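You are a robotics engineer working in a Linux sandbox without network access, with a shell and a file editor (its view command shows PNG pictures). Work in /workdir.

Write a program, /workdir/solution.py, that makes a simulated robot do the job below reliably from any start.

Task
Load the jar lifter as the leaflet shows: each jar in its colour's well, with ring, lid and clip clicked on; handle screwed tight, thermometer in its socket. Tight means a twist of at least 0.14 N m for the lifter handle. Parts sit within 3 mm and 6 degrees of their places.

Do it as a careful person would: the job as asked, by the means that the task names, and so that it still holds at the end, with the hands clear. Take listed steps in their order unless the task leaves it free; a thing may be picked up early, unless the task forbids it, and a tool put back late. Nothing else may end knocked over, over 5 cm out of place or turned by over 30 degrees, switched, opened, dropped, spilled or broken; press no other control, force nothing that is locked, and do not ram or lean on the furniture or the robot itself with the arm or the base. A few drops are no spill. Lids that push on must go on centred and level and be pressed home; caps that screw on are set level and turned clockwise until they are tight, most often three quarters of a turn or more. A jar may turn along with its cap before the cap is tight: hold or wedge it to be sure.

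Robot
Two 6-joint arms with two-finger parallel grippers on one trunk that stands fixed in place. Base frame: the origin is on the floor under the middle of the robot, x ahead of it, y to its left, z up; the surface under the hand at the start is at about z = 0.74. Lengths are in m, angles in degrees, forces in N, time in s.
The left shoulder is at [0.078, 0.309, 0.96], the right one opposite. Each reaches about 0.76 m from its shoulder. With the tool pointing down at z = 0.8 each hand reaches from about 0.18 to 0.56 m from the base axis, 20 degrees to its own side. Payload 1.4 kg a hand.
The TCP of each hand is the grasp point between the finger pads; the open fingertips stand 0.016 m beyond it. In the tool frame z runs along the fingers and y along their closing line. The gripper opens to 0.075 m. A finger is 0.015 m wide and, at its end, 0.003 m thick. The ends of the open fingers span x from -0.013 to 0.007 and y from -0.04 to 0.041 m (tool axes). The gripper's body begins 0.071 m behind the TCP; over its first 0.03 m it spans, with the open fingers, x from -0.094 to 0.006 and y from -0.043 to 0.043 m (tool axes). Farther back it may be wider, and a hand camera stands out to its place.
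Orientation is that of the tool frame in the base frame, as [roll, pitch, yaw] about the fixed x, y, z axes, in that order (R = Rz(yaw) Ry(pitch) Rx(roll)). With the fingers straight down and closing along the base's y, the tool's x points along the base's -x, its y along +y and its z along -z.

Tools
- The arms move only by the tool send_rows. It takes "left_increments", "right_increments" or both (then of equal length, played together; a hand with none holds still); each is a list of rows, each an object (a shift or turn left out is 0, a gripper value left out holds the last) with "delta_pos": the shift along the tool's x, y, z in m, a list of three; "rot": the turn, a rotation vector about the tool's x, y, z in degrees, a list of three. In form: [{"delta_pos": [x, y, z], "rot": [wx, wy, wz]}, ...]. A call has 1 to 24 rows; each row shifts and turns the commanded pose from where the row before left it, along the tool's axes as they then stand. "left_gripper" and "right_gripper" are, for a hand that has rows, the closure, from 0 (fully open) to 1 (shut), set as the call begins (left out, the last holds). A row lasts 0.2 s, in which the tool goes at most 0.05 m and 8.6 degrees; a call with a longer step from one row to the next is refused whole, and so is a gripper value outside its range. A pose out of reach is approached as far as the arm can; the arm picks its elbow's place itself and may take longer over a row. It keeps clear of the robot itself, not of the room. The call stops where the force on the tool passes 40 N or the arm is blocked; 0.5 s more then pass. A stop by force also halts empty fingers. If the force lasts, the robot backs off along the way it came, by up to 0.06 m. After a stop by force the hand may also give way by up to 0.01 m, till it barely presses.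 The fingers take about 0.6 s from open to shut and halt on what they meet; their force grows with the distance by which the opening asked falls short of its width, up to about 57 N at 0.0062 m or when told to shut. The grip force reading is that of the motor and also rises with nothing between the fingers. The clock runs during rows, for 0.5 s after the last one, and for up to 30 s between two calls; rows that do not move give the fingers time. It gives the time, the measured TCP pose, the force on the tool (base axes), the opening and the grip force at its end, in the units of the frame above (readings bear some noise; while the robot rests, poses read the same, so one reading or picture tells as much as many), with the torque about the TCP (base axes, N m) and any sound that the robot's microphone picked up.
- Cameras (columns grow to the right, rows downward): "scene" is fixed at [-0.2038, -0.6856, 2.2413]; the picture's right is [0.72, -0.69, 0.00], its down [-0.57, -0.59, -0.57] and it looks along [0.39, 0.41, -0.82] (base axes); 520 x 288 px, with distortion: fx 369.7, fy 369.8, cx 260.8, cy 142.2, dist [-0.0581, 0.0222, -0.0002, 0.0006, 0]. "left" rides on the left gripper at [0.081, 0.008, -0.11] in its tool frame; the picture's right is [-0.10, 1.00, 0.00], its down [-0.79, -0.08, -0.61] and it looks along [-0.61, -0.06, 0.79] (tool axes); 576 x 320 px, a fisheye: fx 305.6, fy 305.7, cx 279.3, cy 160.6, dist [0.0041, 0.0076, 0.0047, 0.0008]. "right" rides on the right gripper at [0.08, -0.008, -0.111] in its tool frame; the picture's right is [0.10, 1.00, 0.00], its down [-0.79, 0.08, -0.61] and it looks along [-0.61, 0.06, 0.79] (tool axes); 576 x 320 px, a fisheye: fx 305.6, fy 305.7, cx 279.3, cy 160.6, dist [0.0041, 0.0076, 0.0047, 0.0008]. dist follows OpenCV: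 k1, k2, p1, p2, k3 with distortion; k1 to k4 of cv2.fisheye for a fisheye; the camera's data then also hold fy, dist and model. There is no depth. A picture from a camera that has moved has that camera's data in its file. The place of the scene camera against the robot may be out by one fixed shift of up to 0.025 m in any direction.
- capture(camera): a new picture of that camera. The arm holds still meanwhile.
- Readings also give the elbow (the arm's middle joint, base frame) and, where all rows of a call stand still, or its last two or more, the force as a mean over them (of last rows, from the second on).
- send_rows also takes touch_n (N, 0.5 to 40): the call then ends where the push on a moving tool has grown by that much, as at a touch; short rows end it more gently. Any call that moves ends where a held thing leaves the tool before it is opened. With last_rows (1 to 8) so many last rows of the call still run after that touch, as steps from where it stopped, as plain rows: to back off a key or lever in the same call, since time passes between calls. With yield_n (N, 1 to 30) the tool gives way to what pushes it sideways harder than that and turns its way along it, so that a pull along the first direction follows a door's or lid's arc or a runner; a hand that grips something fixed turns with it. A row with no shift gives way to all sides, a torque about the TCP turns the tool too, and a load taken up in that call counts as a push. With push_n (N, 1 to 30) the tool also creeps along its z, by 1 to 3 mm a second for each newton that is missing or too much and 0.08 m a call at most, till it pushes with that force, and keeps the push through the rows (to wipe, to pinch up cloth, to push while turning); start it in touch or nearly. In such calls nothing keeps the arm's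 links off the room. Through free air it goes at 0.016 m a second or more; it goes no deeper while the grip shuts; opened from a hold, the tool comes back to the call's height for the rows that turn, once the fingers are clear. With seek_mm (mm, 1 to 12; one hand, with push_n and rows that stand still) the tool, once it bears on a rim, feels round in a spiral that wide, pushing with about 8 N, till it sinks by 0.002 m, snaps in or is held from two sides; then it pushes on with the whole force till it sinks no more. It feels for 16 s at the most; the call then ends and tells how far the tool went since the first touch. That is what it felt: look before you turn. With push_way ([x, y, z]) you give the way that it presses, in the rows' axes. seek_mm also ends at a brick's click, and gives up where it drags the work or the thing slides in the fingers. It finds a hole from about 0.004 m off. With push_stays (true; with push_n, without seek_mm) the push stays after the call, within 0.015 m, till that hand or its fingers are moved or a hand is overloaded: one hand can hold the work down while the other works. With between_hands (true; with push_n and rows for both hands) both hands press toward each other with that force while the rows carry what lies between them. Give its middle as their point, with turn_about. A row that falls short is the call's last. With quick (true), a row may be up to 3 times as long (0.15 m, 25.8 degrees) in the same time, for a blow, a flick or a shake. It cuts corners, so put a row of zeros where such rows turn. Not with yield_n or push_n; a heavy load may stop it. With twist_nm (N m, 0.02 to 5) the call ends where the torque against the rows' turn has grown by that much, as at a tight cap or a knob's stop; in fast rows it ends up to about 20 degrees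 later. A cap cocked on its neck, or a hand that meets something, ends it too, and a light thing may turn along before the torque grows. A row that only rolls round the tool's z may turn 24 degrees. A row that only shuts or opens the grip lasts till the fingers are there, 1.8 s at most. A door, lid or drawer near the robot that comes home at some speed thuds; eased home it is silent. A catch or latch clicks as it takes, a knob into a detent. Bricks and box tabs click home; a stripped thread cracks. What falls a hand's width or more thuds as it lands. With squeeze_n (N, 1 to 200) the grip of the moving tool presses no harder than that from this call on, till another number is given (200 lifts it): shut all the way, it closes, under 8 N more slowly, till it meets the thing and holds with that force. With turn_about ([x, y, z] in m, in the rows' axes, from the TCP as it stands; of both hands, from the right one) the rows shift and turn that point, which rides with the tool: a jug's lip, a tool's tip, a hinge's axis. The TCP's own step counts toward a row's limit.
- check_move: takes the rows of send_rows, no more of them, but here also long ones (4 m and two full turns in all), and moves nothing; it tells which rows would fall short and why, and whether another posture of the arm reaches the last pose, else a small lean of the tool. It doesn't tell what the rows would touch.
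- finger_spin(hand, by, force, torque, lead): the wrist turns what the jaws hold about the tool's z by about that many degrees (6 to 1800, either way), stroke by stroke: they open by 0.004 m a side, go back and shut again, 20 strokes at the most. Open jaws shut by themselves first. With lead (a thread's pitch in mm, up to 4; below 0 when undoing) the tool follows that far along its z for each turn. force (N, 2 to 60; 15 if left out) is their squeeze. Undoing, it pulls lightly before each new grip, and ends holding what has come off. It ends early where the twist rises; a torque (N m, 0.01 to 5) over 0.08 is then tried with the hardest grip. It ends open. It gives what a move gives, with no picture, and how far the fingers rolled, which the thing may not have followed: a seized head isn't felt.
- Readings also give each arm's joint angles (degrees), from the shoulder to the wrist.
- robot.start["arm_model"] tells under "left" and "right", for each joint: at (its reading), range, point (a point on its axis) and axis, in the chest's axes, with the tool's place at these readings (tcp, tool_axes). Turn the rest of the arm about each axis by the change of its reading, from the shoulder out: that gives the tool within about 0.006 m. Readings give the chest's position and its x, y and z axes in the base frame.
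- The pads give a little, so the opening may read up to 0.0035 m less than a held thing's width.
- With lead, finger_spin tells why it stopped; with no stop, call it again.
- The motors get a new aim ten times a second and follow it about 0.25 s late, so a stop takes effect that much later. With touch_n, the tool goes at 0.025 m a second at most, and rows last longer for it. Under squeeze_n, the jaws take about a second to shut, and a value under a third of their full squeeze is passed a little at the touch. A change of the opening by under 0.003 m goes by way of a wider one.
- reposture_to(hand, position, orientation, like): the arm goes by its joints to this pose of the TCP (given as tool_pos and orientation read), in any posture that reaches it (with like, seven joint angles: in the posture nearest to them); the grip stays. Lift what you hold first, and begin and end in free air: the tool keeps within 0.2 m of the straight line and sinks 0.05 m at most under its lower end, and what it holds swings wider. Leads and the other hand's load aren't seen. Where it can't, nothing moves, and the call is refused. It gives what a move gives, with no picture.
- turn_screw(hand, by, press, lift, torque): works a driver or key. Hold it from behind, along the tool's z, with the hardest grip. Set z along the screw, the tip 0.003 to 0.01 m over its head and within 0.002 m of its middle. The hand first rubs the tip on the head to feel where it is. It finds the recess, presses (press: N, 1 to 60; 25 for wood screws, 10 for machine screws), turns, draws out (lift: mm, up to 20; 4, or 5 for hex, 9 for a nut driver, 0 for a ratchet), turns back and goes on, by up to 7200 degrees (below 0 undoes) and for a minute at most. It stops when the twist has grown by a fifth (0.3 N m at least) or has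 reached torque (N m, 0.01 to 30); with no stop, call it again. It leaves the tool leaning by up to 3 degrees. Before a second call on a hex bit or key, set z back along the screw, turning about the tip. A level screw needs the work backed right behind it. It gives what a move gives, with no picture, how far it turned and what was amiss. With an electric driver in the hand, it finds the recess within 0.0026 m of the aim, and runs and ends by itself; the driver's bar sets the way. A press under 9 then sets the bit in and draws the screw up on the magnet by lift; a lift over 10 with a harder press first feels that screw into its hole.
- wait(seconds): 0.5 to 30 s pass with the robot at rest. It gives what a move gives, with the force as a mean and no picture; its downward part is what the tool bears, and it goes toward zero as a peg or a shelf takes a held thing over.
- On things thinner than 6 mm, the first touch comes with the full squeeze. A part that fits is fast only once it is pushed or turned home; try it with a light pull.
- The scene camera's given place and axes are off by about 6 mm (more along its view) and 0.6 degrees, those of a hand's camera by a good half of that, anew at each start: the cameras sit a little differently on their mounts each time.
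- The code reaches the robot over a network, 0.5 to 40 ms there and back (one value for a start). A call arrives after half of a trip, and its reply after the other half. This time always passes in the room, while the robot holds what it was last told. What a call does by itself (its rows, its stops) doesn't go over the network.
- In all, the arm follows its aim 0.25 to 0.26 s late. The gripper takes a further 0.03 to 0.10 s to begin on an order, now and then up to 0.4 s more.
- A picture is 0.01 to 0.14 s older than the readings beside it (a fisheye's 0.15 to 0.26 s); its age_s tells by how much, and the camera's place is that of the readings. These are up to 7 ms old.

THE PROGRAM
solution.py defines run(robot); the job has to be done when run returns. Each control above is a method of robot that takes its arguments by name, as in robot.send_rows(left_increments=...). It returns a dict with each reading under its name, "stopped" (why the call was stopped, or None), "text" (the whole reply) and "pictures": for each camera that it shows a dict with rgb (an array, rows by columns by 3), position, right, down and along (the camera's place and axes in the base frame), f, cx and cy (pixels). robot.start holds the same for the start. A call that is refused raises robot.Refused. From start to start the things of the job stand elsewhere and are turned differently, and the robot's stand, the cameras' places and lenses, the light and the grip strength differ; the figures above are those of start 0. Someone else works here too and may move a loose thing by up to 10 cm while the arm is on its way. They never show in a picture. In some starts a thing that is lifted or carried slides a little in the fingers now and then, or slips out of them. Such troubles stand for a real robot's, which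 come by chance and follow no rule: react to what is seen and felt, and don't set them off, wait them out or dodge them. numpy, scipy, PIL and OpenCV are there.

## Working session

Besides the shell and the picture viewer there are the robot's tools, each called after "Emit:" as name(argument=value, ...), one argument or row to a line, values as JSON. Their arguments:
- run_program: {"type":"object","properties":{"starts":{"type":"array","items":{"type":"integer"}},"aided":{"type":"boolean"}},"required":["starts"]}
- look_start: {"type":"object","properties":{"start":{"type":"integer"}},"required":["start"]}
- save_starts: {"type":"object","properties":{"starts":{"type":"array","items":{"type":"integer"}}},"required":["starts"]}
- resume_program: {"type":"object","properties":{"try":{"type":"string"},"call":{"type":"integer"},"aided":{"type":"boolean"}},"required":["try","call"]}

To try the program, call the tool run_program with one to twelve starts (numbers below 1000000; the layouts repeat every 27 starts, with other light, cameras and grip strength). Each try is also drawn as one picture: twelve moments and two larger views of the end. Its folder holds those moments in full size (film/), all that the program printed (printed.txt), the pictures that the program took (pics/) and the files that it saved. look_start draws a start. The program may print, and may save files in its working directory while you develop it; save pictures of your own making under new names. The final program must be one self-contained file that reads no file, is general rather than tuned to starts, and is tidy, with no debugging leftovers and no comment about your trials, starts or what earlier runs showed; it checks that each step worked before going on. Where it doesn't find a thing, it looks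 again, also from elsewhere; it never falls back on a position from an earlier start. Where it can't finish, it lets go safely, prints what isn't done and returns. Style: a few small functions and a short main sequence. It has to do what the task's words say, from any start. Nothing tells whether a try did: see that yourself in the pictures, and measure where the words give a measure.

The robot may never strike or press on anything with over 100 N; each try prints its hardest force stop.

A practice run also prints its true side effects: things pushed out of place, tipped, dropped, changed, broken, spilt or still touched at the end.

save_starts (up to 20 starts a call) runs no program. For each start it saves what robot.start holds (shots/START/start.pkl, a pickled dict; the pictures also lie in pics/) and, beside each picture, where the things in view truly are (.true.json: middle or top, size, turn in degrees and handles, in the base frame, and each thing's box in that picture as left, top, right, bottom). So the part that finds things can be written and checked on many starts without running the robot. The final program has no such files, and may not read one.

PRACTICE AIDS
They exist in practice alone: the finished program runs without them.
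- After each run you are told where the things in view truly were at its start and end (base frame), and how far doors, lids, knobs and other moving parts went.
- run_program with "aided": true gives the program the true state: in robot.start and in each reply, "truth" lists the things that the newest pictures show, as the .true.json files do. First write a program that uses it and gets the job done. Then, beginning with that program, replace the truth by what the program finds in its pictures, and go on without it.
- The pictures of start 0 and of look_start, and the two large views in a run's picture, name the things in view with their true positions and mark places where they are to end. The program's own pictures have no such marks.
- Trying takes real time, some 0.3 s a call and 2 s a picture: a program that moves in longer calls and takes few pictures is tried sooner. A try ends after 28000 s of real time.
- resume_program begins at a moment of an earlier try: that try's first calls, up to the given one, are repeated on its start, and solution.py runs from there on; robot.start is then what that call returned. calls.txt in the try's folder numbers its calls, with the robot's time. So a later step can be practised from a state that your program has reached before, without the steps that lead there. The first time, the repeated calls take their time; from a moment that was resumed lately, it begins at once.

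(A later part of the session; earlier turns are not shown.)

Emit:
run_program(
  starts=[1046,1020,1021,1022,1023,1024,1025,1026,1027,1028,1029,1030],
  aided=false,
)

```text
start 1046: the program ran to its end; ended at 2042 s after 1045 calls; force stops 0; side effects: none; picture: runs/038_start1046/film.png
truly, at the start (base frame, m): jar lifter middle [0.431, -0.006, 0.761], turned -89.0 degrees; bottled plum jar middle [0.297, 0.145, 0.781], turned -2.0 degrees; rubber ring middle [0.35, -0.194, 0.762], turned -70.0 degrees; bottling lid middle [0.694, -0.331, 0.747], turned 99.0 degrees; bottled apricot jar middle [0.558, 0.215, 0.781], turned 119.0 degrees; rubber ring middle [0.38, -0.275, 0.762], turned -70.0 degrees; bottling lid middle [0.613, 0.043, 0.747], turned 109.0 degrees; bottled gooseberry jar middle [0.394, 0.466, 0.781], turned 179.0 degrees; rubber ring middle [0.41, -0.355, 0.762], turned -70.0 degrees; bottling lid middle [0.538, -0.203, 0.747], turned 120.0 degrees; bottling thermometer middle [0.689, -0.246, 0.752], turned 124.0 degrees; spring clip middle [0.627, 0.404, 0.759], turned -151.0 degrees; spring clip middle [0.473, 0.406, 0.759], turned -123.0 degrees; spring clip middle [0.347, 0.246, 0.759], turned 139.0 degrees; ring board middle [0.38, -0.275, 0.752], turned -70.0 degrees
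truly, at the end (base frame, m): jar lifter middle [0.326, 0.009, 0.761], turned -90.0 degrees; bottled plum jar middle [0.295, 0.062, 0.793], turned 89.0 degrees; rubber ring middle [0.296, -0.043, 0.826], turned 164.0 degrees; bottling lid middle [0.296, -0.043, 0.835], turned 171.0 degrees; bottled apricot jar middle [0.296, -0.044, 0.793], turned 154.0 degrees; rubber ring middle [0.296, 0.061, 0.826], turned 69.0 degrees; bottling lid middle [0.296, 0.061, 0.835], turned 73.0 degrees; bottled gooseberry jar middle [0.388, 0.008, 0.793], turned -71.0 degrees; rubber ring middle [0.388, 0.008, 0.826], turned 18.0 degrees; bottling lid middle [0.389, 0.008, 0.835], turned 129.0 degrees; bottling thermometer middle [0.248, 0.01, 0.815], turned -11.0 degrees; spring clip middle [0.295, 0.062, 0.839], turned 90.0 degrees; spring clip middle [0.388, 0.008, 0.839], turned -91.0 degrees; spring clip middle [0.296, -0.044, 0.839], turned 90.0 degrees; lifter handle middle [0.326, 0.009, 0.839], turned -131.0 degrees; ring board middle [0.379, -0.274, 0.752], turned -70.0 degrees
The lifter is loaded.

start 1020: the program ran to its end; ended at 3945 s after 1826 calls; force stops 0; side effects: none; picture: runs/038_start1020/film.png
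truly, at the start (base frame, m): jar lifter middle [0.452, 0.002, 0.761], turned -88.0 degrees; bottled plum jar middle [0.24, 0.059, 0.781], turned -40.0 degrees; rubber ring middle [0.404, -0.166, 0.762], turned -90.0 degrees; bottling lid middle [0.777, -0.258, 0.747], turned -12.0 degrees; bottled apricot jar middle [0.216, 0.242, 0.781], turned -13.0 degrees; rubber ring middle [0.404, -0.252, 0.762], turned -90.0 degrees; bottling lid middle [0.648, -0.055, 0.747], turned -130.0 degrees; bottled gooseberry jar middle [0.578, 0.178, 0.781], turned -83.0 degrees; rubber ring middle [0.404, -0.338, 0.762], turned -90.0 degrees; bottling lid middle [0.495, -0.468, 0.747], turned -72.0 degrees; bottling thermometer middle [0.604, -0.33, 0.752], turned 57.0 degrees; spring clip middle [0.612, 0.067, 0.759], turned 128.0 degrees; spring clip middle [0.374, 0.458, 0.759], turned 148.0 degrees; spring clip middle [0.505, 0.315, 0.759], turned -146.0 degrees; lifter handle middle [0.549, -0.164, 0.752], turned 177.0 degrees; ring board middle [0.404, -0.252, 0.752], turned -90.0 degrees
truly, at the end (base frame, m): jar lifter middle [0.37, -0.011, 0.761], turned -96.0 degrees; bottled plum jar middle [0.345, 0.045, 0.793], turned 83.0 degrees; rubber ring middle [0.345, 0.044, 0.826], turned 141.0 degrees; bottling lid middle [0.345, 0.044, 0.835], turned 154.0 degrees; bottled apricot jar middle [0.333, -0.06, 0.793], turned 134.0 degrees; bottling lid middle [0.334, -0.06, 0.835], turned -100.0 degrees; bottled gooseberry jar middle [0.431, -0.018, 0.793], turned 100.0 degrees; rubber ring middle [0.431, -0.018, 0.826], turned -77.0 degrees; bottling lid middle [0.431, -0.019, 0.835], turned -42.0 degrees; bottling thermometer middle [0.274, -0.222, 0.752], turned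 -161.0 degrees; spring clip middle [0.333, -0.06, 0.839], turned 84.0 degrees; spring clip middle [0.431, -0.018, 0.839], turned 82.0 degrees; spring clip middle [0.644, 0.214, 0.749], turned 62.0 degrees; lifter handle middle [0.37, -0.011, 0.839], turned 178.0 degrees; ring board middle [0.404, -0.252, 0.752], turned -90.0 degrees
Setback: the apricot jar is not where it was
Setback: the clip slipped out
Setback: the fingers missed the clip
Setback: the fingers missed the clip
Setback: the fingers missed the clip
Setback: the fingers missed the clip
Setback: the fingers missed the clip
Setback: the fingers missed the clip
Setback: the fingers missed the clip
Setback: the fingers missed the clip
Setback: the fingers missed the clip
Setback: the clip is not where it was
Not done: clip on the plum jar, thermometer on the lifter

start 1021: the program ran to its end; ended at 2277 s after 1183 calls; force stops 0; side effects: none; picture: runs/038_start1021/film.png
truly, at the start (base frame, m): jar lifter middle [0.455, 0.012, 0.761], turned -1.0 degrees; bottled plum jar middle [0.305, 0.336, 0.781], turned -176.0 degrees; rubber ring middle [0.331, -0.19, 0.762], turned -72.0 degrees; bottling lid middle [0.503, -0.202, 0.747], turned -22.0 degrees; bottled apricot jar middle [0.493, 0.32, 0.781], turned 119.0 degrees; rubber ring middle [0.357, -0.272, 0.762], turned -72.0 degrees; bottling lid middle [0.653, -0.029, 0.747], turned -175.0 degrees; bottled gooseberry jar middle [0.655, 0.072, 0.781], turned -8.0 degrees; rubber ring middle [0.384, -0.354, 0.762], turned -72.0 degrees; bottling lid middle [0.559, -0.338, 0.747], turned 29.0 degrees; bottling thermometer middle [0.767, -0.22, 0.752], turned -11.0 degrees; spring clip middle [0.43, 0.455, 0.759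], turned -106.0 degrees; spring clip middle [0.646, 0.21, 0.759], turned 127.0 degrees; spring clip middle [0.57, 0.396, 0.759], turned 163.0 degrees; lifter handle middle [0.559, -0.127, 0.752], turned -76.0 degrees; ring board middle [0.357, -0.272, 0.752], turned -72.0 degrees
truly, at the end (base frame, m): jar lifter middle [0.381, -0.018, 0.761], turned -40.0 degrees; bottled plum jar middle [0.321, -0.008, 0.793], turned -19.0 degrees; rubber ring middle [0.322, -0.008, 0.826], turned 135.0 degrees; bottling lid middle [0.404, -0.077, 0.835], turned 175.0 degrees; bottled apricot jar middle [0.403, -0.076, 0.793], turned 97.0 degrees; rubber ring middle [0.422, 0.029, 0.826], turned -40.0 degrees; bottling lid middle [0.322, -0.009, 0.835], turned 73.0 degrees; bottled gooseberry jar middle [0.422, 0.029, 0.793], turned -94.0 degrees; bottling lid middle [0.423, 0.029, 0.835], turned 72.0 degrees; bottling thermometer middle [0.33, -0.078, 0.815], turned 84.0 degrees; spring clip middle [0.422, 0.029, 0.839], turned 139.0 degrees; spring clip middle [0.321, -0.008, 0.839], turned 140.0 degrees; spring clip middle [0.403, -0.076, 0.839], turned 139.0 degrees; lifter handle middle [0.381, -0.018, 0.839], turned 90.0 degrees; ring board middle [0.356, -0.271, 0.752], turned -72.0 degrees
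The lifter is loaded.

start 1022: the program ran to its end; ended at 2479 s after 1260 calls; force stops 0; side effects: none; picture: runs/038_start1022/film.png
truly, at the start (base frame, m): jar lifter middle [0.504, 0.099, 0.761], turned -88.0 degrees; bottled plum jar middle [0.604, 0.277, 0.781], turned -151.0 degrees; rubber ring middle [0.485, -0.069, 0.762], turned -90.0 degrees; bottling lid middle [0.569, -0.058, 0.747], turned -94.0 degrees; bottled apricot jar middle [0.731, 0.459, 0.781], turned -3.0 degrees; rubber ring middle [0.485, -0.155, 0.762], turned -90.0 degrees; bottling lid middle [0.447, -0.329, 0.747], turned 94.0 degrees; bottled gooseberry jar middle [0.632, 0.41, 0.781], turned -121.0 degrees; rubber ring middle [0.485, -0.241, 0.762], turned -90.0 degrees; bottling lid middle [0.699, -0.304, 0.747], turned 88.0 degrees; bottling thermometer middle [0.272, -0.099, 0.752], turned 31.0 degrees; spring clip middle [0.496, 0.3, 0.759], turned -115.0 degrees; spring clip middle [0.32, 0.306, 0.759], turned -99.0 degrees; spring clip middle [0.469, 0.48, 0.759], turned 27.0 degrees; lifter handle middle [0.701, 0.141, 0.752], turned -32.0 degrees; ring board middle [0.485, -0.155, 0.752], turned -90.0 degrees
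truly, at the end (base frame, m): jar lifter middle [0.347, 0.023, 0.761], turned -84.0 degrees; bottled plum jar middle [0.311, 0.073, 0.793], turned 146.0 degrees; rubber ring middle [0.311, 0.073, 0.826], turned 132.0 degrees; bottling lid middle [0.322, -0.034, 0.835], turned -52.0 degrees; bottled apricot jar middle [0.321, -0.034, 0.793], turned 104.0 degrees; rubber ring middle [0.321, -0.034, 0.826], turned -76.0 degrees; bottling lid middle [0.407, 0.029, 0.835], turned 125.0 degrees; bottled gooseberry jar middle [0.408, 0.029, 0.793], turned -169.0 degrees; rubber ring middle [0.408, 0.029, 0.826], turned -72.0 degrees; bottling lid middle [0.312, 0.073, 0.835], turned 164.0 degrees; bottling thermometer middle [0.269, 0.014, 0.815], turned -179.0 degrees; spring clip middle [0.408, 0.029, 0.839], turned -84.0 degrees; spring clip middle [0.311, 0.073, 0.839], turned 97.0 degrees; spring clip middle [0.321, -0.034, 0.839], turned -83.0 degrees; lifter handle middle [0.347, 0.023, 0.839], turned -14.0 degrees
Setback: the ring won't go into its seat
The lifter is loaded.

start 1023: the program ran to its end; ended at 2010 s after 1045 calls; force stops 0; side effects: none; picture: runs/038_start1023/film.png
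truly, at the start (base frame, m): jar lifter middle [0.457, -0.011, 0.761], turned 93.0 degrees; bottled plum jar middle [0.306, 0.146, 0.781], turned -112.0 degrees; rubber ring middle [0.444, -0.223, 0.762], turned -88.0 degrees; bottling lid middle [0.458, -0.504, 0.747], turned 101.0 degrees; bottled apricot jar middle [0.429, 0.195, 0.781], turned 112.0 degrees; rubber ring middle [0.447, -0.309, 0.762], turned -88.0 degrees; bottling lid middle [0.269, -0.383, 0.747], turned 142.0 degrees; bottled gooseberry jar middle [0.571, 0.256, 0.781], turned -2.0 degrees; rubber ring middle [0.451, -0.395, 0.762], turned -88.0 degrees; bottling lid middle [0.577, -0.377, 0.747], turned -64.0 degrees; bottling thermometer middle [0.64, -0.14, 0.752], turned -143.0 degrees; spring clip middle [0.599, 0.126, 0.759], turned 165.0 degrees; spring clip middle [0.465, 0.403, 0.759], turned -107.0 degrees; spring clip middle [0.459, 0.306, 0.759], turned -26.0 degrees; lifter handle middle [0.711, -0.309, 0.752], turned -18.0 degrees; ring board middle [0.447, -0.309, 0.752], turned -88.0 degrees
truly, at the end (base frame, m): jar lifter middle [0.337, -0.012, 0.761], turned 105.0 degrees; bottled plum jar middle [0.381, -0.055, 0.793], turned 71.0 degrees; rubber ring middle [0.354, 0.048, 0.826], turned 52.0 degrees; bottling lid middle [0.381, -0.055, 0.835], turned 164.0 degrees; bottled apricot jar middle [0.354, 0.048, 0.793], turned -114.0 degrees; rubber ring middle [0.381, -0.055, 0.826], turned 133.0 degrees; bottling lid middle [0.354, 0.049, 0.835], turned -90.0 degrees; bottled gooseberry jar middle [0.278, -0.029, 0.793], turned 148.0 degrees; bottling lid middle [0.278, -0.029, 0.835], turned 106.0 degrees; bottling thermometer middle [0.411, 0.007, 0.815], turned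 178.0 degrees; spring clip middle [0.278, -0.029, 0.839], turned 105.0 degrees; spring clip middle [0.354, 0.048, 0.839], turned -75.0 degrees; spring clip middle [0.381, -0.055, 0.839], turned -76.0 degrees; lifter handle middle [0.337, -0.012, 0.839], turned 123.0 degrees; ring board middle [0.445, -0.309, 0.752], turned -88.0 degrees
The lifter is loaded.

start 1024: the program ran to its end; ended at 1998 s after 1075 calls; force stops 0; side effects: none; picture: runs/038_start1024/film.png
truly, at the start (base frame, m): jar lifter middle [0.465, -0.005, 0.761], turned 93.0 degrees; bottled plum jar middle [0.474, 0.334, 0.781], turned -103.0 degrees; rubber ring middle [0.485, -0.169, 0.762], turned -90.0 degrees; bottling lid middle [0.58, -0.288, 0.747], turned -167.0 degrees; bottled apricot jar middle [0.486, 0.208, 0.781], turned 7.0 degrees; rubber ring middle [0.485, -0.255, 0.762], turned -90.0 degrees; bottling lid middle [0.645, -0.046, 0.747], turned -25.0 degrees; bottled gooseberry jar middle [0.722, 0.253, 0.781], turned -79.0 degrees; rubber ring middle [0.485, -0.341, 0.762], turned -90.0 degrees; bottling lid middle [0.396, -0.32, 0.747], turned -47.0 degrees; bottling thermometer middle [0.77, -0.25, 0.752], turned 3.0 degrees; spring clip middle [0.577, 0.165, 0.759], turned 97.0 degrees; spring clip middle [0.657, 0.141, 0.759], turned 66.0 degrees; spring clip middle [0.561, 0.31, 0.759], turned -50.0 degrees; lifter handle middle [0.563, -0.355, 0.752], turned 25.0 degrees; ring board middle [0.485, -0.255, 0.752], turned -90.0 degrees
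truly, at the end (base frame, m): jar lifter middle [0.338, 0.008, 0.761], turned 83.0 degrees; bottled plum jar middle [0.362, -0.049, 0.793], turned -131.0 degrees; rubber ring middle [0.277, 0.015, 0.826], turned 53.0 degrees; bottling lid middle [0.375, 0.058, 0.835], turned -127.0 degrees; bottled apricot jar middle [0.375, 0.058, 0.793], turned -64.0 degrees; rubber ring middle [0.376, 0.058, 0.826], turned -23.0 degrees; bottling lid middle [0.277, 0.015, 0.835], turned 107.0 degrees; bottled gooseberry jar middle [0.276, 0.014, 0.793], turned -75.0 degrees; rubber ring middle [0.363, -0.049, 0.826], turned -39.0 degrees; bottling lid middle [0.363, -0.049, 0.835], turned -72.0 degrees; bottling thermometer middle [0.416, 0.0, 0.815], turned 100.0 degrees; spring clip middle [0.375, 0.058, 0.839], turned 83.0 degrees; spring clip middle [0.276, 0.014, 0.839], turned -96.0 degrees; spring clip middle [0.362, -0.049, 0.839], turned -96.0 degrees; lifter handle middle [0.338, 0.008, 0.839], turned -143.0 degrees; ring board middle [0.481, -0.255, 0.752], turned -90.0 degrees
The lifter is loaded.

start 1025: the program ran to its end; ended at 1980 s after 1036 calls; force stops 0; side effects: none; picture: runs/038_start1025/film.png
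truly, at the start (base frame, m): jar lifter middle [0.43, 0.116, 0.761], turned -81.0 degrees; bottled plum jar middle [0.622, 0.014, 0.781], turned -174.0 degrees; rubber ring middle [0.435, -0.069, 0.762], turned -90.0 degrees; bottling lid middle [0.616, 0.172, 0.747], turned 48.0 degrees; bottled apricot jar middle [0.533, 0.548, 0.781], turned 42.0 degrees; rubber ring middle [0.435, -0.155, 0.762], turned -90.0 degrees; bottling lid middle [0.29, -0.164, 0.747], turned -153.0 degrees; bottled gooseberry jar middle [0.247, 0.21, 0.781], turned 138.0 degrees; rubber ring middle [0.434, -0.242, 0.762], turned -89.0 degrees; bottling lid middle [0.571, -0.266, 0.747], turned 1.0 degrees; bottling thermometer middle [0.431, -0.221, 0.774], turned 94.0 degrees; spring clip middle [0.389, 0.355, 0.759], turned -43.0 degrees; spring clip middle [0.503, 0.407, 0.759], turned 145.0 degrees; spring clip middle [0.579, 0.288, 0.759], turned -140.0 degrees; lifter handle middle [0.551, -0.146, 0.752], turned -106.0 degrees; ring board middle [0.435, -0.155, 0.752], turned -90.0 degrees
truly, at the end (base frame, m): jar lifter middle [0.314, 0.057, 0.761], turned -96.0 degrees; bottled plum jar middle [0.289, 0.113, 0.793], turned 138.0 degrees; rubber ring middle [0.375, 0.05, 0.826], turned -110.0 degrees; bottling lid middle [0.29, 0.112, 0.835], turned -7.0 degrees; bottled apricot jar middle [0.278, 0.008, 0.793], turned 173.0 degrees; rubber ring middle [0.278, 0.008, 0.826], turned -51.0 degrees; bottling lid middle [0.376, 0.051, 0.835], turned -81.0 degrees; bottled gooseberry jar middle [0.376, 0.05, 0.793], turned -121.0 degrees; rubber ring middle [0.289, 0.112, 0.826], turned -4.0 degrees; bottling lid middle [0.278, 0.009, 0.835], turned 55.0 degrees; bottling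 thermometer middle [0.237, 0.066, 0.815], turned 176.0 degrees; spring clip middle [0.376, 0.05, 0.839], turned -96.0 degrees; spring clip middle [0.278, 0.008, 0.839], turned 84.0 degrees; spring clip middle [0.289, 0.113, 0.839], turned 83.0 degrees; lifter handle middle [0.314, 0.057, 0.839], turned -101.0 degrees
The lifter is loaded.

start 1026: the program ran to its end; ended at 2199 s after 1159 calls; force stops 0; side effects: none; picture: runs/038_start1026/film.png
truly, at the start (base frame, m): jar lifter middle [0.397, 0.023, 0.761], turned 108.0 degrees; bottled plum jar middle [0.435, 0.221, 0.781], turned -18.0 degrees; rubber ring middle [0.435, -0.169, 0.762], turned -90.0 degrees; bottling lid middle [0.523, -0.2, 0.747], turned 44.0 degrees; bottled apricot jar middle [0.297, 0.327, 0.781], turned 28.0 degrees; rubber ring middle [0.435, -0.255, 0.762], turned -90.0 degrees; bottling lid middle [0.741, -0.249, 0.747], turned 124.0 degrees; bottled gooseberry jar middle [0.674, 0.255, 0.781], turned -72.0 degrees; rubber ring middle [0.435, -0.341, 0.762], turned -90.0 degrees; bottling lid middle [0.52, -0.384, 0.747], turned 87.0 degrees; bottling thermometer middle [0.33, -0.232, 0.752], turned -145.0 degrees; spring clip middle [0.572, 0.081, 0.759], turned 16.0 degrees; spring clip middle [0.484, 0.316, 0.759], turned 126.0 degrees; spring clip middle [0.585, 0.207, 0.759], turned -108.0 degrees; lifter handle middle [0.606, -0.083, 0.752], turned -94.0 degrees; ring board middle [0.435, -0.255, 0.752], turned -90.0 degrees
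truly, at the end (base frame, m): jar lifter middle [0.338, 0.01, 0.761], turned 97.0 degrees; bottled plum jar middle [0.375, -0.04, 0.793], turned -38.0 degrees; rubber ring middle [0.275, 0.001, 0.826], turned 44.0 degrees; bottling lid middle [0.362, 0.066, 0.835], turned 125.0 degrees; bottled apricot jar middle [0.362, 0.066, 0.793], turned 108.0 degrees; rubber ring middle [0.362, 0.066, 0.826], turned -52.0 degrees; bottling lid middle [0.275, 0.001, 0.835], turned 24.0 degrees; bottled gooseberry jar middle [0.276, 0.001, 0.793], turned -88.0 degrees; rubber ring middle [0.375, -0.04, 0.826], turned -58.0 degrees; bottling lid middle [0.376, -0.04, 0.835], turned -43.0 degrees; bottling thermometer middle [0.415, 0.02, 0.815], turned 150.0 degrees; spring clip middle [0.362, 0.066, 0.839], turned -84.0 degrees; spring clip middle [0.375, -0.04, 0.839], turned 98.0 degrees; spring clip middle [0.276, 0.001, 0.839], turned 98.0 degrees; lifter handle middle [0.338, 0.01, 0.839], turned -110.0 degrees; ring board middle [0.433, -0.255, 0.752], turned -91.0 degrees
The lifter is loaded.

start 1027: the program ran to its end; ended at 2717 s after 1440 calls; force stops 0; side effects: none; picture: runs/038_start1027/film.png
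truly, at the start (base frame, m): jar lifter middle [0.556, -0.007, 0.761], turned -89.0 degrees; bottled plum jar middle [0.508, 0.175, 0.781], turned -108.0 degrees; rubber ring middle [0.424, -0.17, 0.762], turned -89.0 degrees; bottling lid middle [0.215, -0.184, 0.747], turned 131.0 degrees; bottled apricot jar middle [0.395, 0.272, 0.781], turned 90.0 degrees; rubber ring middle [0.425, -0.256, 0.762], turned -89.0 degrees; bottling lid middle [0.34, -0.013, 0.747], turned -89.0 degrees; bottled gooseberry jar middle [0.51, 0.362, 0.781], turned 163.0 degrees; rubber ring middle [0.426, -0.342, 0.762], turned -89.0 degrees; bottling lid middle [0.611, -0.355, 0.747], turned -54.0 degrees; bottling thermometer middle [0.519, -0.181, 0.752], turned 33.0 degrees; spring clip middle [0.503, 0.263, 0.759], turned 14.0 degrees; spring clip middle [0.359, 0.105, 0.759], turned 137.0 degrees; spring clip middle [0.61, 0.221, 0.759], turned 117.0 degrees; lifter handle middle [0.67, 0.145, 0.752], turned 165.0 degrees; ring board middle [0.425, -0.256, 0.752], turned -89.0 degrees
truly, at the end (base frame, m): jar lifter middle [0.341, 0.017, 0.761], turned -82.0 degrees; bottled plum jar middle [0.303, 0.065, 0.793], turned -122.0 degrees; rubber ring middle [0.304, 0.065, 0.826], turned -38.0 degrees; bottling lid middle [0.303, 0.066, 0.835], turned -77.0 degrees; bottled apricot jar middle [0.316, -0.04, 0.793], turned 6.0 degrees; rubber ring middle [0.316, -0.04, 0.826], turned 116.0 degrees; bottling lid middle [0.402, 0.023, 0.835], turned 30.0 degrees; bottled gooseberry jar middle [0.402, 0.024, 0.793], turned 117.0 degrees; rubber ring middle [0.402, 0.023, 0.826], turned -64.0 degrees; bottling lid middle [0.316, -0.04, 0.835], turned 19.0 degrees; bottling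 thermometer middle [0.263, 0.006, 0.815], turned -178.0 degrees; spring clip middle [0.402, 0.024, 0.839], turned -83.0 degrees; spring clip middle [0.316, -0.04, 0.839], turned -81.0 degrees; spring clip middle [0.303, 0.065, 0.839], turned 98.0 degrees; lifter handle middle [0.341, 0.017, 0.839], turned 137.0 degrees; ring board middle [0.423, -0.256, 0.752], turned -89.0 degrees
Setback: the handle won't go into its seat
The lifter is loaded.

start 1028: the program ran to its end; ended at 2027 s after 1044 calls; force stops 0; side effects: none; picture: runs/038_start1028/film.png
truly, at the start (base frame, m): jar lifter middle [0.453, 0.019, 0.761], turned -88.0 degrees; bottled plum jar middle [0.342, 0.225, 0.781], turned 174.0 degrees; rubber ring middle [0.458, -0.142, 0.762], turned -91.0 degrees; bottling lid middle [0.571, -0.442, 0.747], turned -5.0 degrees; bottled apricot jar middle [0.635, 0.275, 0.781], turned -125.0 degrees; rubber ring middle [0.456, -0.228, 0.762], turned -91.0 degrees; bottling lid middle [0.612, -0.365, 0.747], turned -93.0 degrees; bottled gooseberry jar middle [0.463, 0.285, 0.781], turned -17.0 degrees; rubber ring middle [0.454, -0.314, 0.762], turned -91.0 degrees; bottling lid middle [0.541, -0.262, 0.747], turned 87.0 degrees; bottling thermometer middle [0.65, -0.059, 0.752], turned -149.0 degrees; spring clip middle [0.339, -0.175, 0.759], turned 78.0 degrees; spring clip middle [0.45, 0.19, 0.759], turned 107.0 degrees; spring clip middle [0.622, 0.143, 0.759], turned -8.0 degrees; lifter handle middle [0.7, -0.271, 0.752], turned -179.0 degrees; ring board middle [0.456, -0.228, 0.752], turned -91.0 degrees
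truly, at the end (base frame, m): jar lifter middle [0.318, -0.002, 0.761], turned -88.0 degrees; bottled plum jar middle [0.284, 0.05, 0.793], turned -41.0 degrees; rubber ring middle [0.284, 0.05, 0.826], turned -49.0 degrees; bottling lid middle [0.288, -0.056, 0.835], turned 69.0 degrees; bottled apricot jar middle [0.287, -0.056, 0.793], turned 2.0 degrees; bottling lid middle [0.284, 0.051, 0.835], turned 42.0 degrees; bottled gooseberry jar middle [0.38, 0.0, 0.793], turned 119.0 degrees; rubber ring middle [0.38, 0.0, 0.826], turned -71.0 degrees; bottling lid middle [0.381, 0.001, 0.835], turned 82.0 degrees; bottling thermometer middle [0.24, -0.004, 0.815], turned -129.0 degrees; spring clip middle [0.287, -0.056, 0.839], turned 91.0 degrees; spring clip middle [0.38, 0.0, 0.839], turned 90.0 degrees; spring clip middle [0.284, 0.05, 0.839], turned -88.0 degrees; lifter handle middle [0.318, -0.002, 0.839], turned -104.0 degrees
The lifter is loaded.

start 1029: the program ran to its end; ended at 1985 s after 1006 calls; force stops 0; side effects: none; picture: runs/038_start1029/film.png
truly, at the start (base frame, m): jar lifter middle [0.548, -0.045, 0.761], turned -92.0 degrees; bottled plum jar middle [0.366, 0.407, 0.781], turned -46.0 degrees; rubber ring middle [0.35, -0.184, 0.762], turned -92.0 degrees; bottling lid middle [0.373, -0.01, 0.747], turned -89.0 degrees; bottled apricot jar middle [0.338, 0.079, 0.781], turned -104.0 degrees; rubber ring middle [0.348, -0.27, 0.762], turned -92.0 degrees; bottling lid middle [0.448, -0.482, 0.747], turned -46.0 degrees; bottled gooseberry jar middle [0.573, 0.139, 0.781], turned -165.0 degrees; rubber ring middle [0.346, -0.356, 0.762], turned -92.0 degrees; bottling lid middle [0.628, -0.396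, 0.747], turned 58.0 degrees; bottling thermometer middle [0.338, -0.508, 0.752], turned -86.0 degrees; spring clip middle [0.586, 0.212, 0.759], turned -5.0 degrees; spring clip middle [0.5, 0.272, 0.759], turned -161.0 degrees; spring clip middle [0.347, 0.21, 0.759], turned 3.0 degrees; lifter handle middle [0.662, -0.276, 0.752], turned 145.0 degrees; ring board middle [0.348, -0.27, 0.752], turned -92.0 degrees
truly, at the end (base frame, m): jar lifter middle [0.333, -0.002, 0.761], turned -99.0 degrees; bottled plum jar middle [0.311, 0.055, 0.793], turned -48.0 degrees; rubber ring middle [0.395, -0.011, 0.826], turned -112.0 degrees; bottling lid middle [0.395, -0.011, 0.835], turned -133.0 degrees; bottled apricot jar middle [0.295, -0.05, 0.793], turned 4.0 degrees; bottling lid middle [0.311, 0.055, 0.835], turned 66.0 degrees; bottled gooseberry jar middle [0.395, -0.011, 0.793], turned 132.0 degrees; rubber ring middle [0.312, 0.055, 0.826], turned 119.0 degrees; bottling lid middle [0.295, -0.049, 0.835], turned 115.0 degrees; bottling thermometer middle [0.256, 0.01, 0.815], turned 137.0 degrees; spring clip middle [0.311, 0.055, 0.839], turned -99.0 degrees; spring clip middle [0.295, -0.05, 0.839], turned 82.0 degrees; spring clip middle [0.395, -0.011, 0.839], turned 80.0 degrees; lifter handle middle [0.333, -0.002, 0.839], turned 85.0 degrees; ring board middle [0.347, -0.27, 0.752], turned -92.0 degrees
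The lifter is loaded.

start 1030: the program ran to its end; ended at 2133 s after 1067 calls; force stops 0; side effects: none; picture: runs/038_start1030/film.png
truly, at the start (base frame, m): jar lifter middle [0.447, 0.141, 0.761], turned -95.0 degrees; bottled plum jar middle [0.633, 0.336, 0.781], turned -70.0 degrees; rubber ring middle [0.515, -0.046, 0.762], turned -87.0 degrees; bottling lid middle [0.608, 0.052, 0.747], turned -32.0 degrees; bottled apricot jar middle [0.505, 0.324, 0.781], turned 27.0 degrees; rubber ring middle [0.52, -0.132, 0.762], turned -87.0 degrees; bottling lid middle [0.295, -0.086, 0.747], turned 13.0 degrees; bottled gooseberry jar middle [0.382, 0.298, 0.781], turned -80.0 degrees; rubber ring middle [0.525, -0.218, 0.762], turned -87.0 degrees; bottling lid middle [0.421, -0.341, 0.747], turned -169.0 degrees; bottling thermometer middle [0.705, -0.18, 0.752], turned 124.0 degrees; spring clip middle [0.433, 0.409, 0.759], turned 29.0 degrees; spring clip middle [0.288, 0.389, 0.759], turned 103.0 degrees; spring clip middle [0.571, 0.503, 0.759], turned -97.0 degrees; lifter handle middle [0.629, 0.2, 0.752], turned -153.0 degrees; ring board middle [0.52, -0.132, 0.752], turned -87.0 degrees
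truly, at the end (base frame, m): jar lifter middle [0.358, 0.053, 0.761], turned -83.0 degrees; bottled plum jar middle [0.322, 0.103, 0.793], turned -138.0 degrees; rubber ring middle [0.333, -0.003, 0.826], turned -61.0 degrees; bottling lid middle [0.334, -0.003, 0.835], turned 48.0 degrees; bottled apricot jar middle [0.333, -0.003, 0.793], turned -137.0 degrees; rubber ring middle [0.322, 0.103, 0.826], turned -44.0 degrees; bottling lid middle [0.421, 0.061, 0.835], turned 123.0 degrees; bottled gooseberry jar middle [0.42, 0.061, 0.793], turned -41.0 degrees; rubber ring middle [0.42, 0.061, 0.826], turned -80.0 degrees; bottling lid middle [0.322, 0.104, 0.835], turned 54.0 degrees; bottling thermometer middle [0.281, 0.044, 0.815], turned 31.0 degrees; spring clip middle [0.42, 0.061, 0.839], turned -82.0 degrees; spring clip middle [0.333, -0.003, 0.839], turned -83.0 degrees; spring clip middle [0.322, 0.103, 0.839], turned 98.0 degrees; lifter handle middle [0.358, 0.053, 0.839], turned -151.0 degrees
Setback: the plum jar is not where it was
The lifter is loaded.
```

```bash
cd /workdir; cat tools/crop.py; head -5 runs/038_start1020/calls.txt | cut -c1-250; wc -l runs/038_start1020/calls.txt; cat src/h_plan.py
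```

```text
# crop.py RUN x y z first last [half] : crops round a point from the run's pictures
import glob,json,sys,numpy as np
from PIL import Image,ImageDraw
run=sys.argv[1];P=np.array(sys.argv[2:5],float)/1000+[0,0,.74];a,b=map(int,sys.argv[5:7]);h=int(sys.argv[7]) if len(sys.argv)>7 else 75
num=lambda f:int(f.split('/')[-1].split('_')[0])
R=[]
for f in sorted(glob.glob(f'/workdir/runs/{run}/pics/*t.json'),key=num):
    if not a<=num(f)<=b: continue
    d=json.load(open(f));v=P-d['position'];p=np.array([d['right'],d['down'],d['along']])@v
    an=np.arctan2(np.hypot(*p[:2]),p[2]);u=p[:2]/np.hypot(*p[:2])*an*d['f']+[d['cx'],d['cy']]
    if 10<u[0]<566 and 10<u[1]<310: R.append((f,u,np.linalg.norm(v)))
R=R[:12];out=Image.new('RGB',(1200,300*((len(R)+3)//4)))
for i,(f,u,d) in enumerate(R):
    im=Image.open(f[:-4]+'png').crop((u[0]-h,u[1]-h,u[0]+h,u[1]+h)).rotate(180).resize((300,300),Image.LANCZOS)
    ImageDraw.Draw(im).text((3,3),'%s %.2f'%(f.split('/')[-1][:-5],d),fill='yellow');out.paste(im,(300*(i%4),300*(i//4)))
out.save('/workdir/view/a.png')
1 3.0 s send_rows
2 8.4 s send_rows
3 9.9 s send_rows
4 9.9 s capture
5 12.4 s send_rows
1826 runs/038_start1020/calls.txt
# ------------------------------------------------------------------------------------- planning

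# Where a part can be gripped: a frame whose y is the closing line, the width there, the depth beyond the TCP,
# the lowest height for the fingertips, and the costs of carrying and of fitting the part by that hold.
NEVER = np.inf
HOLDS = {
    **{jar: [(shift(z=58), 56, 4, 0, 0, 0)] for jar in JARS},
    "ring": [(shift(z=2.5), 56, 9, -4, 0, 0), (shift(z=2.5), 56, 13, 1.3, 1, 1)],
    "lid": [(shift(z=8), 53, 11, 2.5, 0, 0), (shift(z=4), 53, 11, -9, 1, NEVER)],
    "clip": [(shift(z=33), 15, 11, 27.5, 0, 0), (shift(z=32) @ turn("z", 90), 20, 14, 29.5, 0, 0.3),
             (shift(z=17) @ turn("z", 90), 63, 11, 0, 1, NEVER)],
    "handle": [(shift(z=132), 32, 3, 0, 0.5, 0), (shift(z=132), 32, 7, 0, 1, 1), (shift(z=139), 32, 10, 0, 1.5, NEVER),
               (shift(z=110), 14, 12, 0, 1, NEVER), (shift(z=95), 14, 7, 0, 0, NEVER),
               *((shift(z=z), 14, 11, 0, 0.5 + (95 - z) / 50, NEVER) for z in (95, 75, 55, 35))],
    "thermometer": [(shift(z=120), 38, 1, 0, 0, 0), (shift(z=120), 38, 7, 0, 1, 1), (shift(z=90), 6, 6, 0, 0.3, NEVER),
                    *((shift(z=z), 6, 11, 0, (130 - z) / 50, NEVER) for z in (90, 72, 55)),
                    *((shift(z=119.6) @ turn("x", a) @ shift(z=15), 13, 12, 0, 1, NEVER) for a in (-90, 90))],
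}


class Hold:
    """Tool poses, in a part's frame, that grip one place on it: by spin about the part's axis, and by lean."""

    def __init__(self, kind, frame, width, depth, floor, carrying, fitting):
        leans = np.arange(-140, 141, 7.0) if kind in RODS else np.r_[-180:-60:10, -60:60:5, 60:180:10]
        tools = frame @ turn("y", -leans) @ DOWN @ shift(0.4 * (17 - depth), 0, -depth)
        tools = shift(z=(floor - moved(tools, probes(0)[:8])[..., 2].min(1)).clip(0)) @ tools
        self.width, self.opening = width, min(75, width + (10 if width < 15 else 13))
        points = moved(tools, np.vstack([probes(width + 2), probes(self.opening)]))
        fits = np.min([solid.gap(points).min(1) for solid in SHAPES[kind]], 0) > 0.7
        self.spins, leans = turn("z", np.arange(0, 360, 180 if kind == "clip" else 6)), leans[fits]
        self.tools = self.spins[:, None] @ tools[fits]
        self.carrying = carrying + ((leans / 400) ** 2 if kind in RODS else np.hypot(1, leans / 25) - (abs(leans - 10) < 46))
        steep = abs(leans) < (99 if kind in RODS else 61)
        self.fitting = np.where(steep, fitting + (leans / 50) ** 2 + (leans < -10), NEVER)


@functools.cache
def holds(kind):
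    return [Hold(kind, *row) for row in HOLDS[kind]]


Grasp = collections.namedtuple("Grasp", "cost arm hold tool")


def cheapest(options):
    return min(options, key=lambda option: option[0])


def raised(tool, distance):
    """The tool moved upward, but not along its closing line."""
    way = tool[..., 2, :3] * [1, 0, 1]
    return tool @ shift(*np.moveaxis(way, -1, 0) * distance / (size(way) + 1e-9))


def backed(tool):
    """A pose from which the camera has the gripped place in full view."""
    return raised(tool, 30) @ shift(z=-45)


def efforts(arm, tools, opening, prior, skip, berth=0):
    """What it costs to come to each tool pose and to leave it, on top of a prior cost."""
    cost = np.where(tools[..., 2, 2] < 0.1, prior + (tools[..., 2, 1] / 0.4) ** 2, np.inf)
    for stage in (tools, shift(z=35) @ tools, backed(tools)):
        able = np.isfinite(cost)
        if able.any():
            cost[able] += arm.strain(stage[able], opening, (arm.other.body, *skip), berth) / 2
    return cost


def leans_at(part, pose):
    """For each arm and hold, what each lean costs for fitting a part at this pose."""
    return {(arm, hold): efforts(arm, pose @ hold.tools, hold.opening, hold.fitting, [part]).min(0)
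            for arm in part.world.arms for hold in holds(part.kind)}


def best_grasp(part, pose, leans=None, skip=()):
    """The cheapest grasp of a part at this pose: for carrying it, or given what each lean costs at its seat."""
    leans = leans or {(arm, hold): hold.carrying for arm in part.world.arms for hold in holds(part.kind)}
    costs = {(arm, hold): efforts(arm, pose @ hold.tools, hold.opening, prior, [part, *skip])
             for (arm, hold), prior in leans.items()}
    return cheapest(Grasp(cost.min(), arm, hold, hold.tools.reshape(-1, 4, 4)[cost.argmin()])
                    for (arm, hold), cost in costs.items())


def swept(costs, steps):
    """For each spin, the highest cost on a clockwise turn of so many steps from it."""
    return np.max([np.roll(costs, n, 0) for n in range(steps + 1)], 0)


def spun(arm, pose, steps=0):
    """What it costs to let go of the held part at a pose, the pose with the easiest spin, and the drop that is left."""
    poses = pose @ holds(arm.held.kind)[0].spins
    tools = poses @ inverse(arm.grasp())
    points = probes(round(arm.opening + 11))
    drops = (margin(points) - moved(tools, points)[..., 2]).max(1).clip(0, 65 if arm.held.askew(pose) else 8)
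    cost = swept(efforts(arm, shift(z=drops) @ tools, arm.opening + 11, drops / 5, [arm.held], -2), steps)
    return cost.min(), poses[cost.argmin()], drops[cost.argmin()]


def middle(thing):
    """The point on the table under a thing's middle, or under a rod's head."""
    return spot(thing.pose() @ RODS.get(thing.kind, shift(z=thing.skin[:, 2].mean()))) * [1, 1, 0]


def remoteness(thing, offset=np.zeros(3)):
    """How far a thing would be from the nearer shoulder; a place close under the robot counts as far too."""
    place = middle(thing) + offset
    return np.maximum(np.min([size((place - at)[..., :2]) for at in SHOULDER.values()], 0), 950 - 2 * place[..., 0])


def burdens(part):
    """The rods that lie on a part."""
    return [rod for rod in part.world.loose(RODS) if rod is not part
            and part.gap(moved(inverse(part.pose()) @ shift(z=[-4, -10, -18]) @ rod.pose(), rod.skin)).min() < 0]


def prod(arm):
    """What an arm pushes with, in its tool's frame: the end and the sides of the held rod or of the shut fingers."""
    if arm.held:
        return spot(arm.grasp()), moved(arm.grasp(), arm.held.skin[arm.held.skin[:, 2] < 50])
    return np.array([0, 0, 16]), thinned(np.vstack([solid.lines[:, :3] for solid in gripper(0)[:2]]), 4)


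def rate_shoves(arm, thing, plans):
    """For pushes through a thing's middle: their costs, the tool's first poses and its shifts.

    A plan holds the prod's bearing, distance and height, the tool's yaw, tilt and spin, and the push's length.
    """
    world, (end, sides) = arm.world, prod(arm)
    bearing, out, z, yaw, tilt, spin, length = plans.T
    tools = shift(*middle(thing)) @ turn("z", bearing) @ shift(out, 0, z)
    tools = tools @ turn("z", yaw - bearing) @ turn("y", -tilt) @ DOWN @ turn("z", spin) @ shift(*-end)
    tips = moved(tools, sides)
    gaps = thing.gap(moved(inverse(thing.pose()), tips))
    ways = (middle(thing) - tips[np.arange(len(tips)), gaps.argmin(1)]) * [1, 1, 0]
    ways *= (np.sign(remoteness(thing, -ways) - remoteness(thing, ways)) / size(ways))[:, None]
    shoves = ways * length[:, None]
    bite = thing.gap(moved(inverse(thing.pose()), tips + 22 * ways[:, None] + [0, 0, 4])).min(1)
    light = set(world.things) - set(world.loose(["lifter", "block", "board"]))
    berth = world.gaps(moved(thing.pose(), thinned(thing.skin, 10)) + shoves[:, None], {thing, *light}, -99).min(1)
    faults = [abs(gaps.min(1) - 4.5) - 1.5, bite + 1, -berth]
    for stage, skip in ((backed(tools), []), (tools, []), (shift(*shoves.T) @ tools, thing.riders())):
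        joints = arm.joints_to(stage).clip(LOWEST + 1, HIGHEST - 1)
        faults.append(size(spot(arm.frames_at(joints)[6] - stage)) - 0.5)
        faults.append(2 - arm.room(joints, 0, [arm.other.body, *skip]).min(1))
    crowding = (thing.kind in HOLDS) * (45 - berth).clip(0) / 2
    stretch = (-40 - arm.joints_to(tools)[:, 2]).clip(0)
    costs = remoteness(thing, shoves) + crowding + (abs(tilt) + stretch) / 5 + 10 * np.clip(faults, 0, None).sum(0)
    return costs, tools, shoves


def best_shove(arm, thing):
    """The best way for an arm to push a thing into easier reach; the block must stay about where it is."""
    top, (x, y, _) = moved(thing.pose(), thing.skin)[:, 2].max().clip(10, 38), middle(thing) - SHOULDER[arm.side]
    bearings, yaws, tilts, spins = angle(y, x) + [-90, 90], angle(y, x) + [-20, 20], (0, 65), (-110, 110)
    if arm.held:
        tilts, spins = (50, 90), (-30, 30)
    elif middle(thing)[0] < 260:
        bearings, yaws, tilts, spins = (100, 260), (-60, 60), (-60, 0), (-180, 180)
    lengths = (15, 90 if arm.held else 35 if thing.kind == "block" else 55)
    bounds = [bearings, (15, 38 if thing.kind in RODS else thing.extent + 20), (3, top - 6), yaws, tilts, spins, lengths]
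    plan = differential_evolution(lambda plans: rate_shoves(arm, thing, plans.T)[0], bounds, maxiter=80, tol=0.001,
                                  seed=arm.world.random, polish=False, vectorized=True, updating="deferred").x
    return *(values[0] for values in rate_shoves(arm, thing, plan[None])), arm


WORKPLACE = np.array([330, 0, 0])  # both hands work on the lifter with ease when it stands here


def best_haul(lifter):
    """The shift that takes the lifter to a good place, and the things that are in its way."""
    centre, bother, options = middle(lifter), 25 + 15 * len(lifter.riders()), []
    outlines = {t: moved(t.pose(), thinned(t.skin, 8)) * [1, 1, 0] - centre for t in lifter.world.loose() if t is not lifter}
    for way in [np.zeros(3), *np.mgrid[-20:81:10, -130:131:13, :1].reshape(3, -1).T + WORKPLACE - centre]:
        track = np.linspace(0, way, 20)[:, None]
        blockers = [t for t, outline in outlines.items() if size(outline - track).min() < min(114, size(outline).min() - 1)]
        clearing = sum(60 if thing.kind in HOLDS else 999 for thing in blockers)
        options.append((size((centre + way - WORKPLACE) / [10, 8, 1]) ** 2 + bother * way.any() + clearing, way, blockers))
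    return cheapest(options)[1:]


def free_places(part, lie):
    """Poses for a part on free stretches of the table."""
    x, y, yaw = part.world.random.uniform([280, -450, 0], [620, 450, 360], (1000, 3)).T
    poses = shift(x, y) @ turn("z", yaw) @ lie
    room = part.world.gaps(moved(poses, thinned(part.skin, 15)), (part,), floor=-99).min(1)
    return poses[(room > 35) & (size(spot(poses) - WORKPLACE) > 170)]


def best_place(arm, leans):
    """Where to set the held part down: the cost, the pose and the drop; leans are those at which it can be fitted."""
    part, options = arm.held, []
    for rank, lie in enumerate(LIES[part.kind]):
        places = (spun(arm, place) for place in free_places(part, lie)[:150])
        for cost, pose, drop in itertools.islice((place for place in places if place[0] < NEVER), 40):
            onward = best_grasp(part, pose, leans).cost if leans else 0
            if rank and onward > 3:
                onward = 3 + best_grasp(part, pose).cost / 2
            options.append((cost / 3 + min(9, onward), pose, drop))
        if options:
            return cheapest(options)
    raise Setback(f"there is no place to put the {part.kind}")


# The height of each part's seat on its base, how far above it the two begin to overlap, and the push (N) that seats it.
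FITS = {"handle": (25.2, 10, 0), **{jar: (12, 16, 3) for jar in JARS}, "ring": (72, 11, 4), "lid": (76, 7, 12),
        "clip": (68, 23, 12), "thermometer": (12, 30, 5)}


class Seat:
    """The place of a part on the lifter or on a jar."""

    def __init__(self, kind, base, at=(0, 0)):
        height, self.entry, self.push = FITS[kind]
        self.kind, self.base, self.place = kind, base, shift(*at, height)
        self.spin, self.part, self.done, self.detours = np.eye(4), None, False, 0

    def pose(self):
        return self.base.pose() @ self.place

    def tool(self, arm, height):
        """The tool pose that has the held part so high over the seat."""
        return self.pose() @ self.spin @ shift(z=height) @ inverse(arm.grasp())

    def height(self, part):
        return (inverse(self.pose()) @ part.pose())[2, 3]

    def miss(self, part):
        return size(spot(part.pose() - self.pose())[:2])

    def holds(self, part, height=0):
        off = shift(z=-height) @ inverse(self.pose()) @ part.pose()
        return size(spot(off)) < 2.8 and angle(size(off[:2, 2]), off[2, 2]) < 5.5

    def take(self, part, height=0):
        self.part = part.put(self.base, self.pose() @ shift(z=height), [0.6, 0.6, 0.1 + height / 3, 0.1, 0.1, 0.01])
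        part.berth = 5 * (part.kind == "handle")


def behind(thing):
    """A seat for the thermometer that has it reach down behind a far thing."""
    seat, away = Seat("thermometer", thing), min((middle(thing) - at for at in SHOULDER.values()), key=size)
    pose = shift(*middle(thing)) @ turn("z", angle(away[1], away[0])) @ shift(50, 0, 25) @ turn("y", -28)
    seat.place = inverse(thing.pose()) @ pose
    return seat


def seats_in_order(world):
    """The leaflet's steps; of the three wells, the farthest comes first."""
    lifter, wells = world.lifter, {jar: WELLS[JARS[jar.kind][0]] for jar in world.stock if jar.kind in JARS}
    jars = sorted(wells, key=lambda jar: -(lifter.pose() @ shift(*wells[jar]))[0, 3])
    return [Seat("handle", lifter), *(Seat(jar.kind, lifter, wells[jar]) for jar in jars),
            *(Seat(kind, jar) for kind in ("ring", "lid", "clip") for jar in jars), Seat("thermometer", lifter, SOCKET)]
```

```bash
cd /workdir && sed -n 1,140p src/j_skills.py; grep -n -i "clip" src/c_models.py
```

```text
# ------------------------------------------------------------------------------------- handling


def approach(arm, thing, tool, opening):
    """Bring a hand to a pose that is given in a thing's frame, looking on the way."""
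    known = set(burdens(thing))
    arm.other.travel(arm.other.home)
    arm.travel(backed(thing.pose() @ tool), opening)
    watch(arm, thing)
    arm.glide(raised(thing.pose() @ tool, 20 if thing.extent < 55 or opening < 40 else 35))
    watch(arm, thing)
    if arm.room(arm.joints_to(thing.pose() @ tool), opening, [thing]).min() < -4 or set(burdens(thing)) - known:
        raise Setback(f"the way to the {thing.kind} isn't free after all")
    arm.glide(thing.pose() @ tool, 4)
    leeway = 2 if thing.kind in RODS and arm.joints[2] < -45 else 1  # a stretched arm's twitches would set it rolling
    for n in range(3):
        twitched = arm.settle(thing.pose() @ tool, leeway * np.array([1.3, 1.3, 0.8, 2, 2, 3]), tries=4)
        if n and not twitched:
            break
        if arm.look(thing) == [False]:
            thing.fallen = thing.kind in HOLDS
            raise Setback(f"the {thing.kind} has moved under the fingers")


def clasp(arm, width, squeeze):
    """Shut the fingers; False if they don't meet something of this width."""
    arm.grip(0, squeeze)
    return abs(arm.opening + 1 - width) < 3.5


def pick(part, grasp, chances=0):
    """Take a part up; chances is how often the arm may try to fit it by this grasp."""
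    arm = grasp.arm
    approach(arm, part, grasp.tool, grasp.hold.opening)
    if not clasp(arm, grasp.hold.width, 20 if part.kind == "ring" else 200):
        part.fallen = True
        raise Setback(f"the fingers missed the {part.kind}")
    centring = arm.pose() @ shift(y=-(inverse(arm.pose()) @ part.pose() @ grasp.tool)[1, 3]) @ inverse(arm.pose())
    arm.held, arm.chances = part.put(arm, centring @ part.pose(), [1.5, 0.4, 1.5, 1.5, 3, 1.5], arm.pose()), chances
    arm.glide(shift(z=45) @ arm.pose(), 5)
    watch(arm)


def let_go(arm):
    arm.send([arm.joints])
    arm.grip(min(75, arm.opening + 11))


def release(arm, pose, spread, eye):
    """Let go of the held part, which should then rest at this pose, and draw back; True if it is seen there."""
    part, arm.held = arm.held.put(arm.world, pose, spread), None
    let_go(arm)
    arm.glide(raised(arm.pose(), 30), 5)
    seen = eye.look(arm.world.lifter, part)[1]
    arm.glide(arm.pose() @ shift(z=-45))
    return eye.look(arm.world.lifter, part)[1] or seen


def put_down(arm, leans=None):
    """Set the held part on the table, as nearly upright as it can, where it is easy to take up again."""
    part = arm.held
    _, pose, drop = best_place(arm, leans)
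    arm.other.travel(arm.other.home)
    arm.travel(shift(z=drop + 35) @ pose @ inverse(arm.grasp()))
    watch(arm)
    arm.glide(shift(z=drop) @ pose @ inverse(arm.grasp()), 3, free=False)
    arm.follow([arm.dipped(arm.joints, max(0, (part.pose() - pose)[2, 3] - drop + 2))], free=False)
    release(arm, shift(*spot(part.pose() - pose)[:2]) @ pose, [3, 3, 0.1, 0.1, 0.1, 0.1], arm)
    if part.askew(pose):
        part.fallen = arm.world.stale = True
    else:
        watch(arm, part.lay(part.pose(), 5))


def drag(arm, shove):
    """Move the tool along the table, with no more force than it takes."""
    start, way, gone, force = arm.pose(), shove / size(shove), 0, 0
    while gone < size(shove) and force < 14:
        arm.follow([arm.joints_to(shift(*way * (gone + 5)) @ start) + arm.windup(force * way, spot(arm.pose()))], free=False)
        before, gone = gone, max(gone, spot(arm.pose() - start) @ way)
        force += gone < before + 2
    return gone * way


def haul(lifter, way, blockers):
    """Clear the lifter's way, or if it is clear, drag the lifter along it by its socket."""
    if blockers:
        return lift_away(blockers[0])
    lifter.shoves += 1
    spins, leans = np.arange(0, 360, 6), np.arange(0, 55, 5)
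    grips = shift(*SOCKET, 34) @ turn("z", spins)[:, None] @ turn("y", -leans) @ DOWN @ shift(3, 0, -7)
    start, end = lifter.pose() @ grips, shift(*way) @ lifter.pose() @ grips
    costs = {arm: efforts(arm, start, 33, (leans / 50) ** 2, []) + efforts(arm, end, 33, 0, lifter.riders())
             for arm in lifter.world.arms}
    cost, arm, grip = cheapest((cost.min(), arm, grips.reshape(-1, 4, 4)[cost.argmin()]) for arm, cost in costs.items())
    if cost == NEVER:
        return
    approach(arm, lifter, grip, 33)
    if not clasp(arm, 18, 200):
        raise Setback("the fingers missed the lifter")
    lifter.lay(shift(*drag(arm, way)) @ lifter.pose(), 10)
    let_go(arm)
    arm.glide(raised(arm.pose(), 40), 5)
    lifter.world.stale = True


def rake(thing):
    """Push a thing nearer; where the fingers fall short, send for the thermometer to reach it with."""
    world, thing.shoves = thing.world, thing.shoves + 1
    cost, tool, shove, arm = cheapest(best_shove(arm, thing) for arm in world.arms if not arm.other.held)
    short = remoteness(thing, shove) > 700 and not arm.held and thing.kind not in ("thermometer", "block")
    world.errand, arm.chances = behind(thing) if short else None, 0
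    if short:
        return
    if cost > remoteness(thing, shove) + 40:
        raise Impasse(f"the {thing.kind} can't be drawn nearer")
    approach(arm, thing, inverse(thing.pose()) @ tool, 0)
    drag(arm, shove)
    arm.glide(shift(*-4 * shove / size(shove)) @ arm.pose(), 2, free=False)
    withdraw(arm)
    world.stale = True


def lift_away(part):
    grasp = best_grasp(part, part.pose())
    return pick(part, grasp) if grasp.cost < NEVER else uncover(part)


def uncover(part):
    """Make room for a grasp: move the thing that is most in its way, or else draw the part nearer."""
    others = [thing for thing in part.world.loose(HOLDS) if thing is not part]
    if part.kind in RODS or part.shoves > 1:
        others += [block for block in part.world.loose(["block"]) if not block.shoves]
    grasp = best_grasp(part, part.pose(), skip=others)
    hand = moved(part.pose() @ grasp.tool, probes(grasp.hold.opening))
    others.sort(key=lambda thing: thing.gap(moved(inverse(thing.pose()), hand)).min())
    for other in burdens(part) + others[:3] * (grasp.cost < NEVER).item():
        if other.kind not in HOLDS:
12:    "clip": [box("black", (-10.2, 10.2), (-7.5, 7.5), (26.4, 37.7)), box("steel", (-31.6, 31.6), (-9, 9), (26, 26.4)),
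34:    "clip": lies(26, (0, 26), (90, 9), (122, 12.5), (180, 11.7)),
39:TURNS = {"lifter": 360, "handle": 360, "thermometer": 360, "clip": 180, "block": 180, "board": 180}
40:STOCK = ["lifter", *["ring"] * 3, "board", "block", *JARS, *["lid"] * 3, "handle", *["clip"] * 3, "thermometer"]
```

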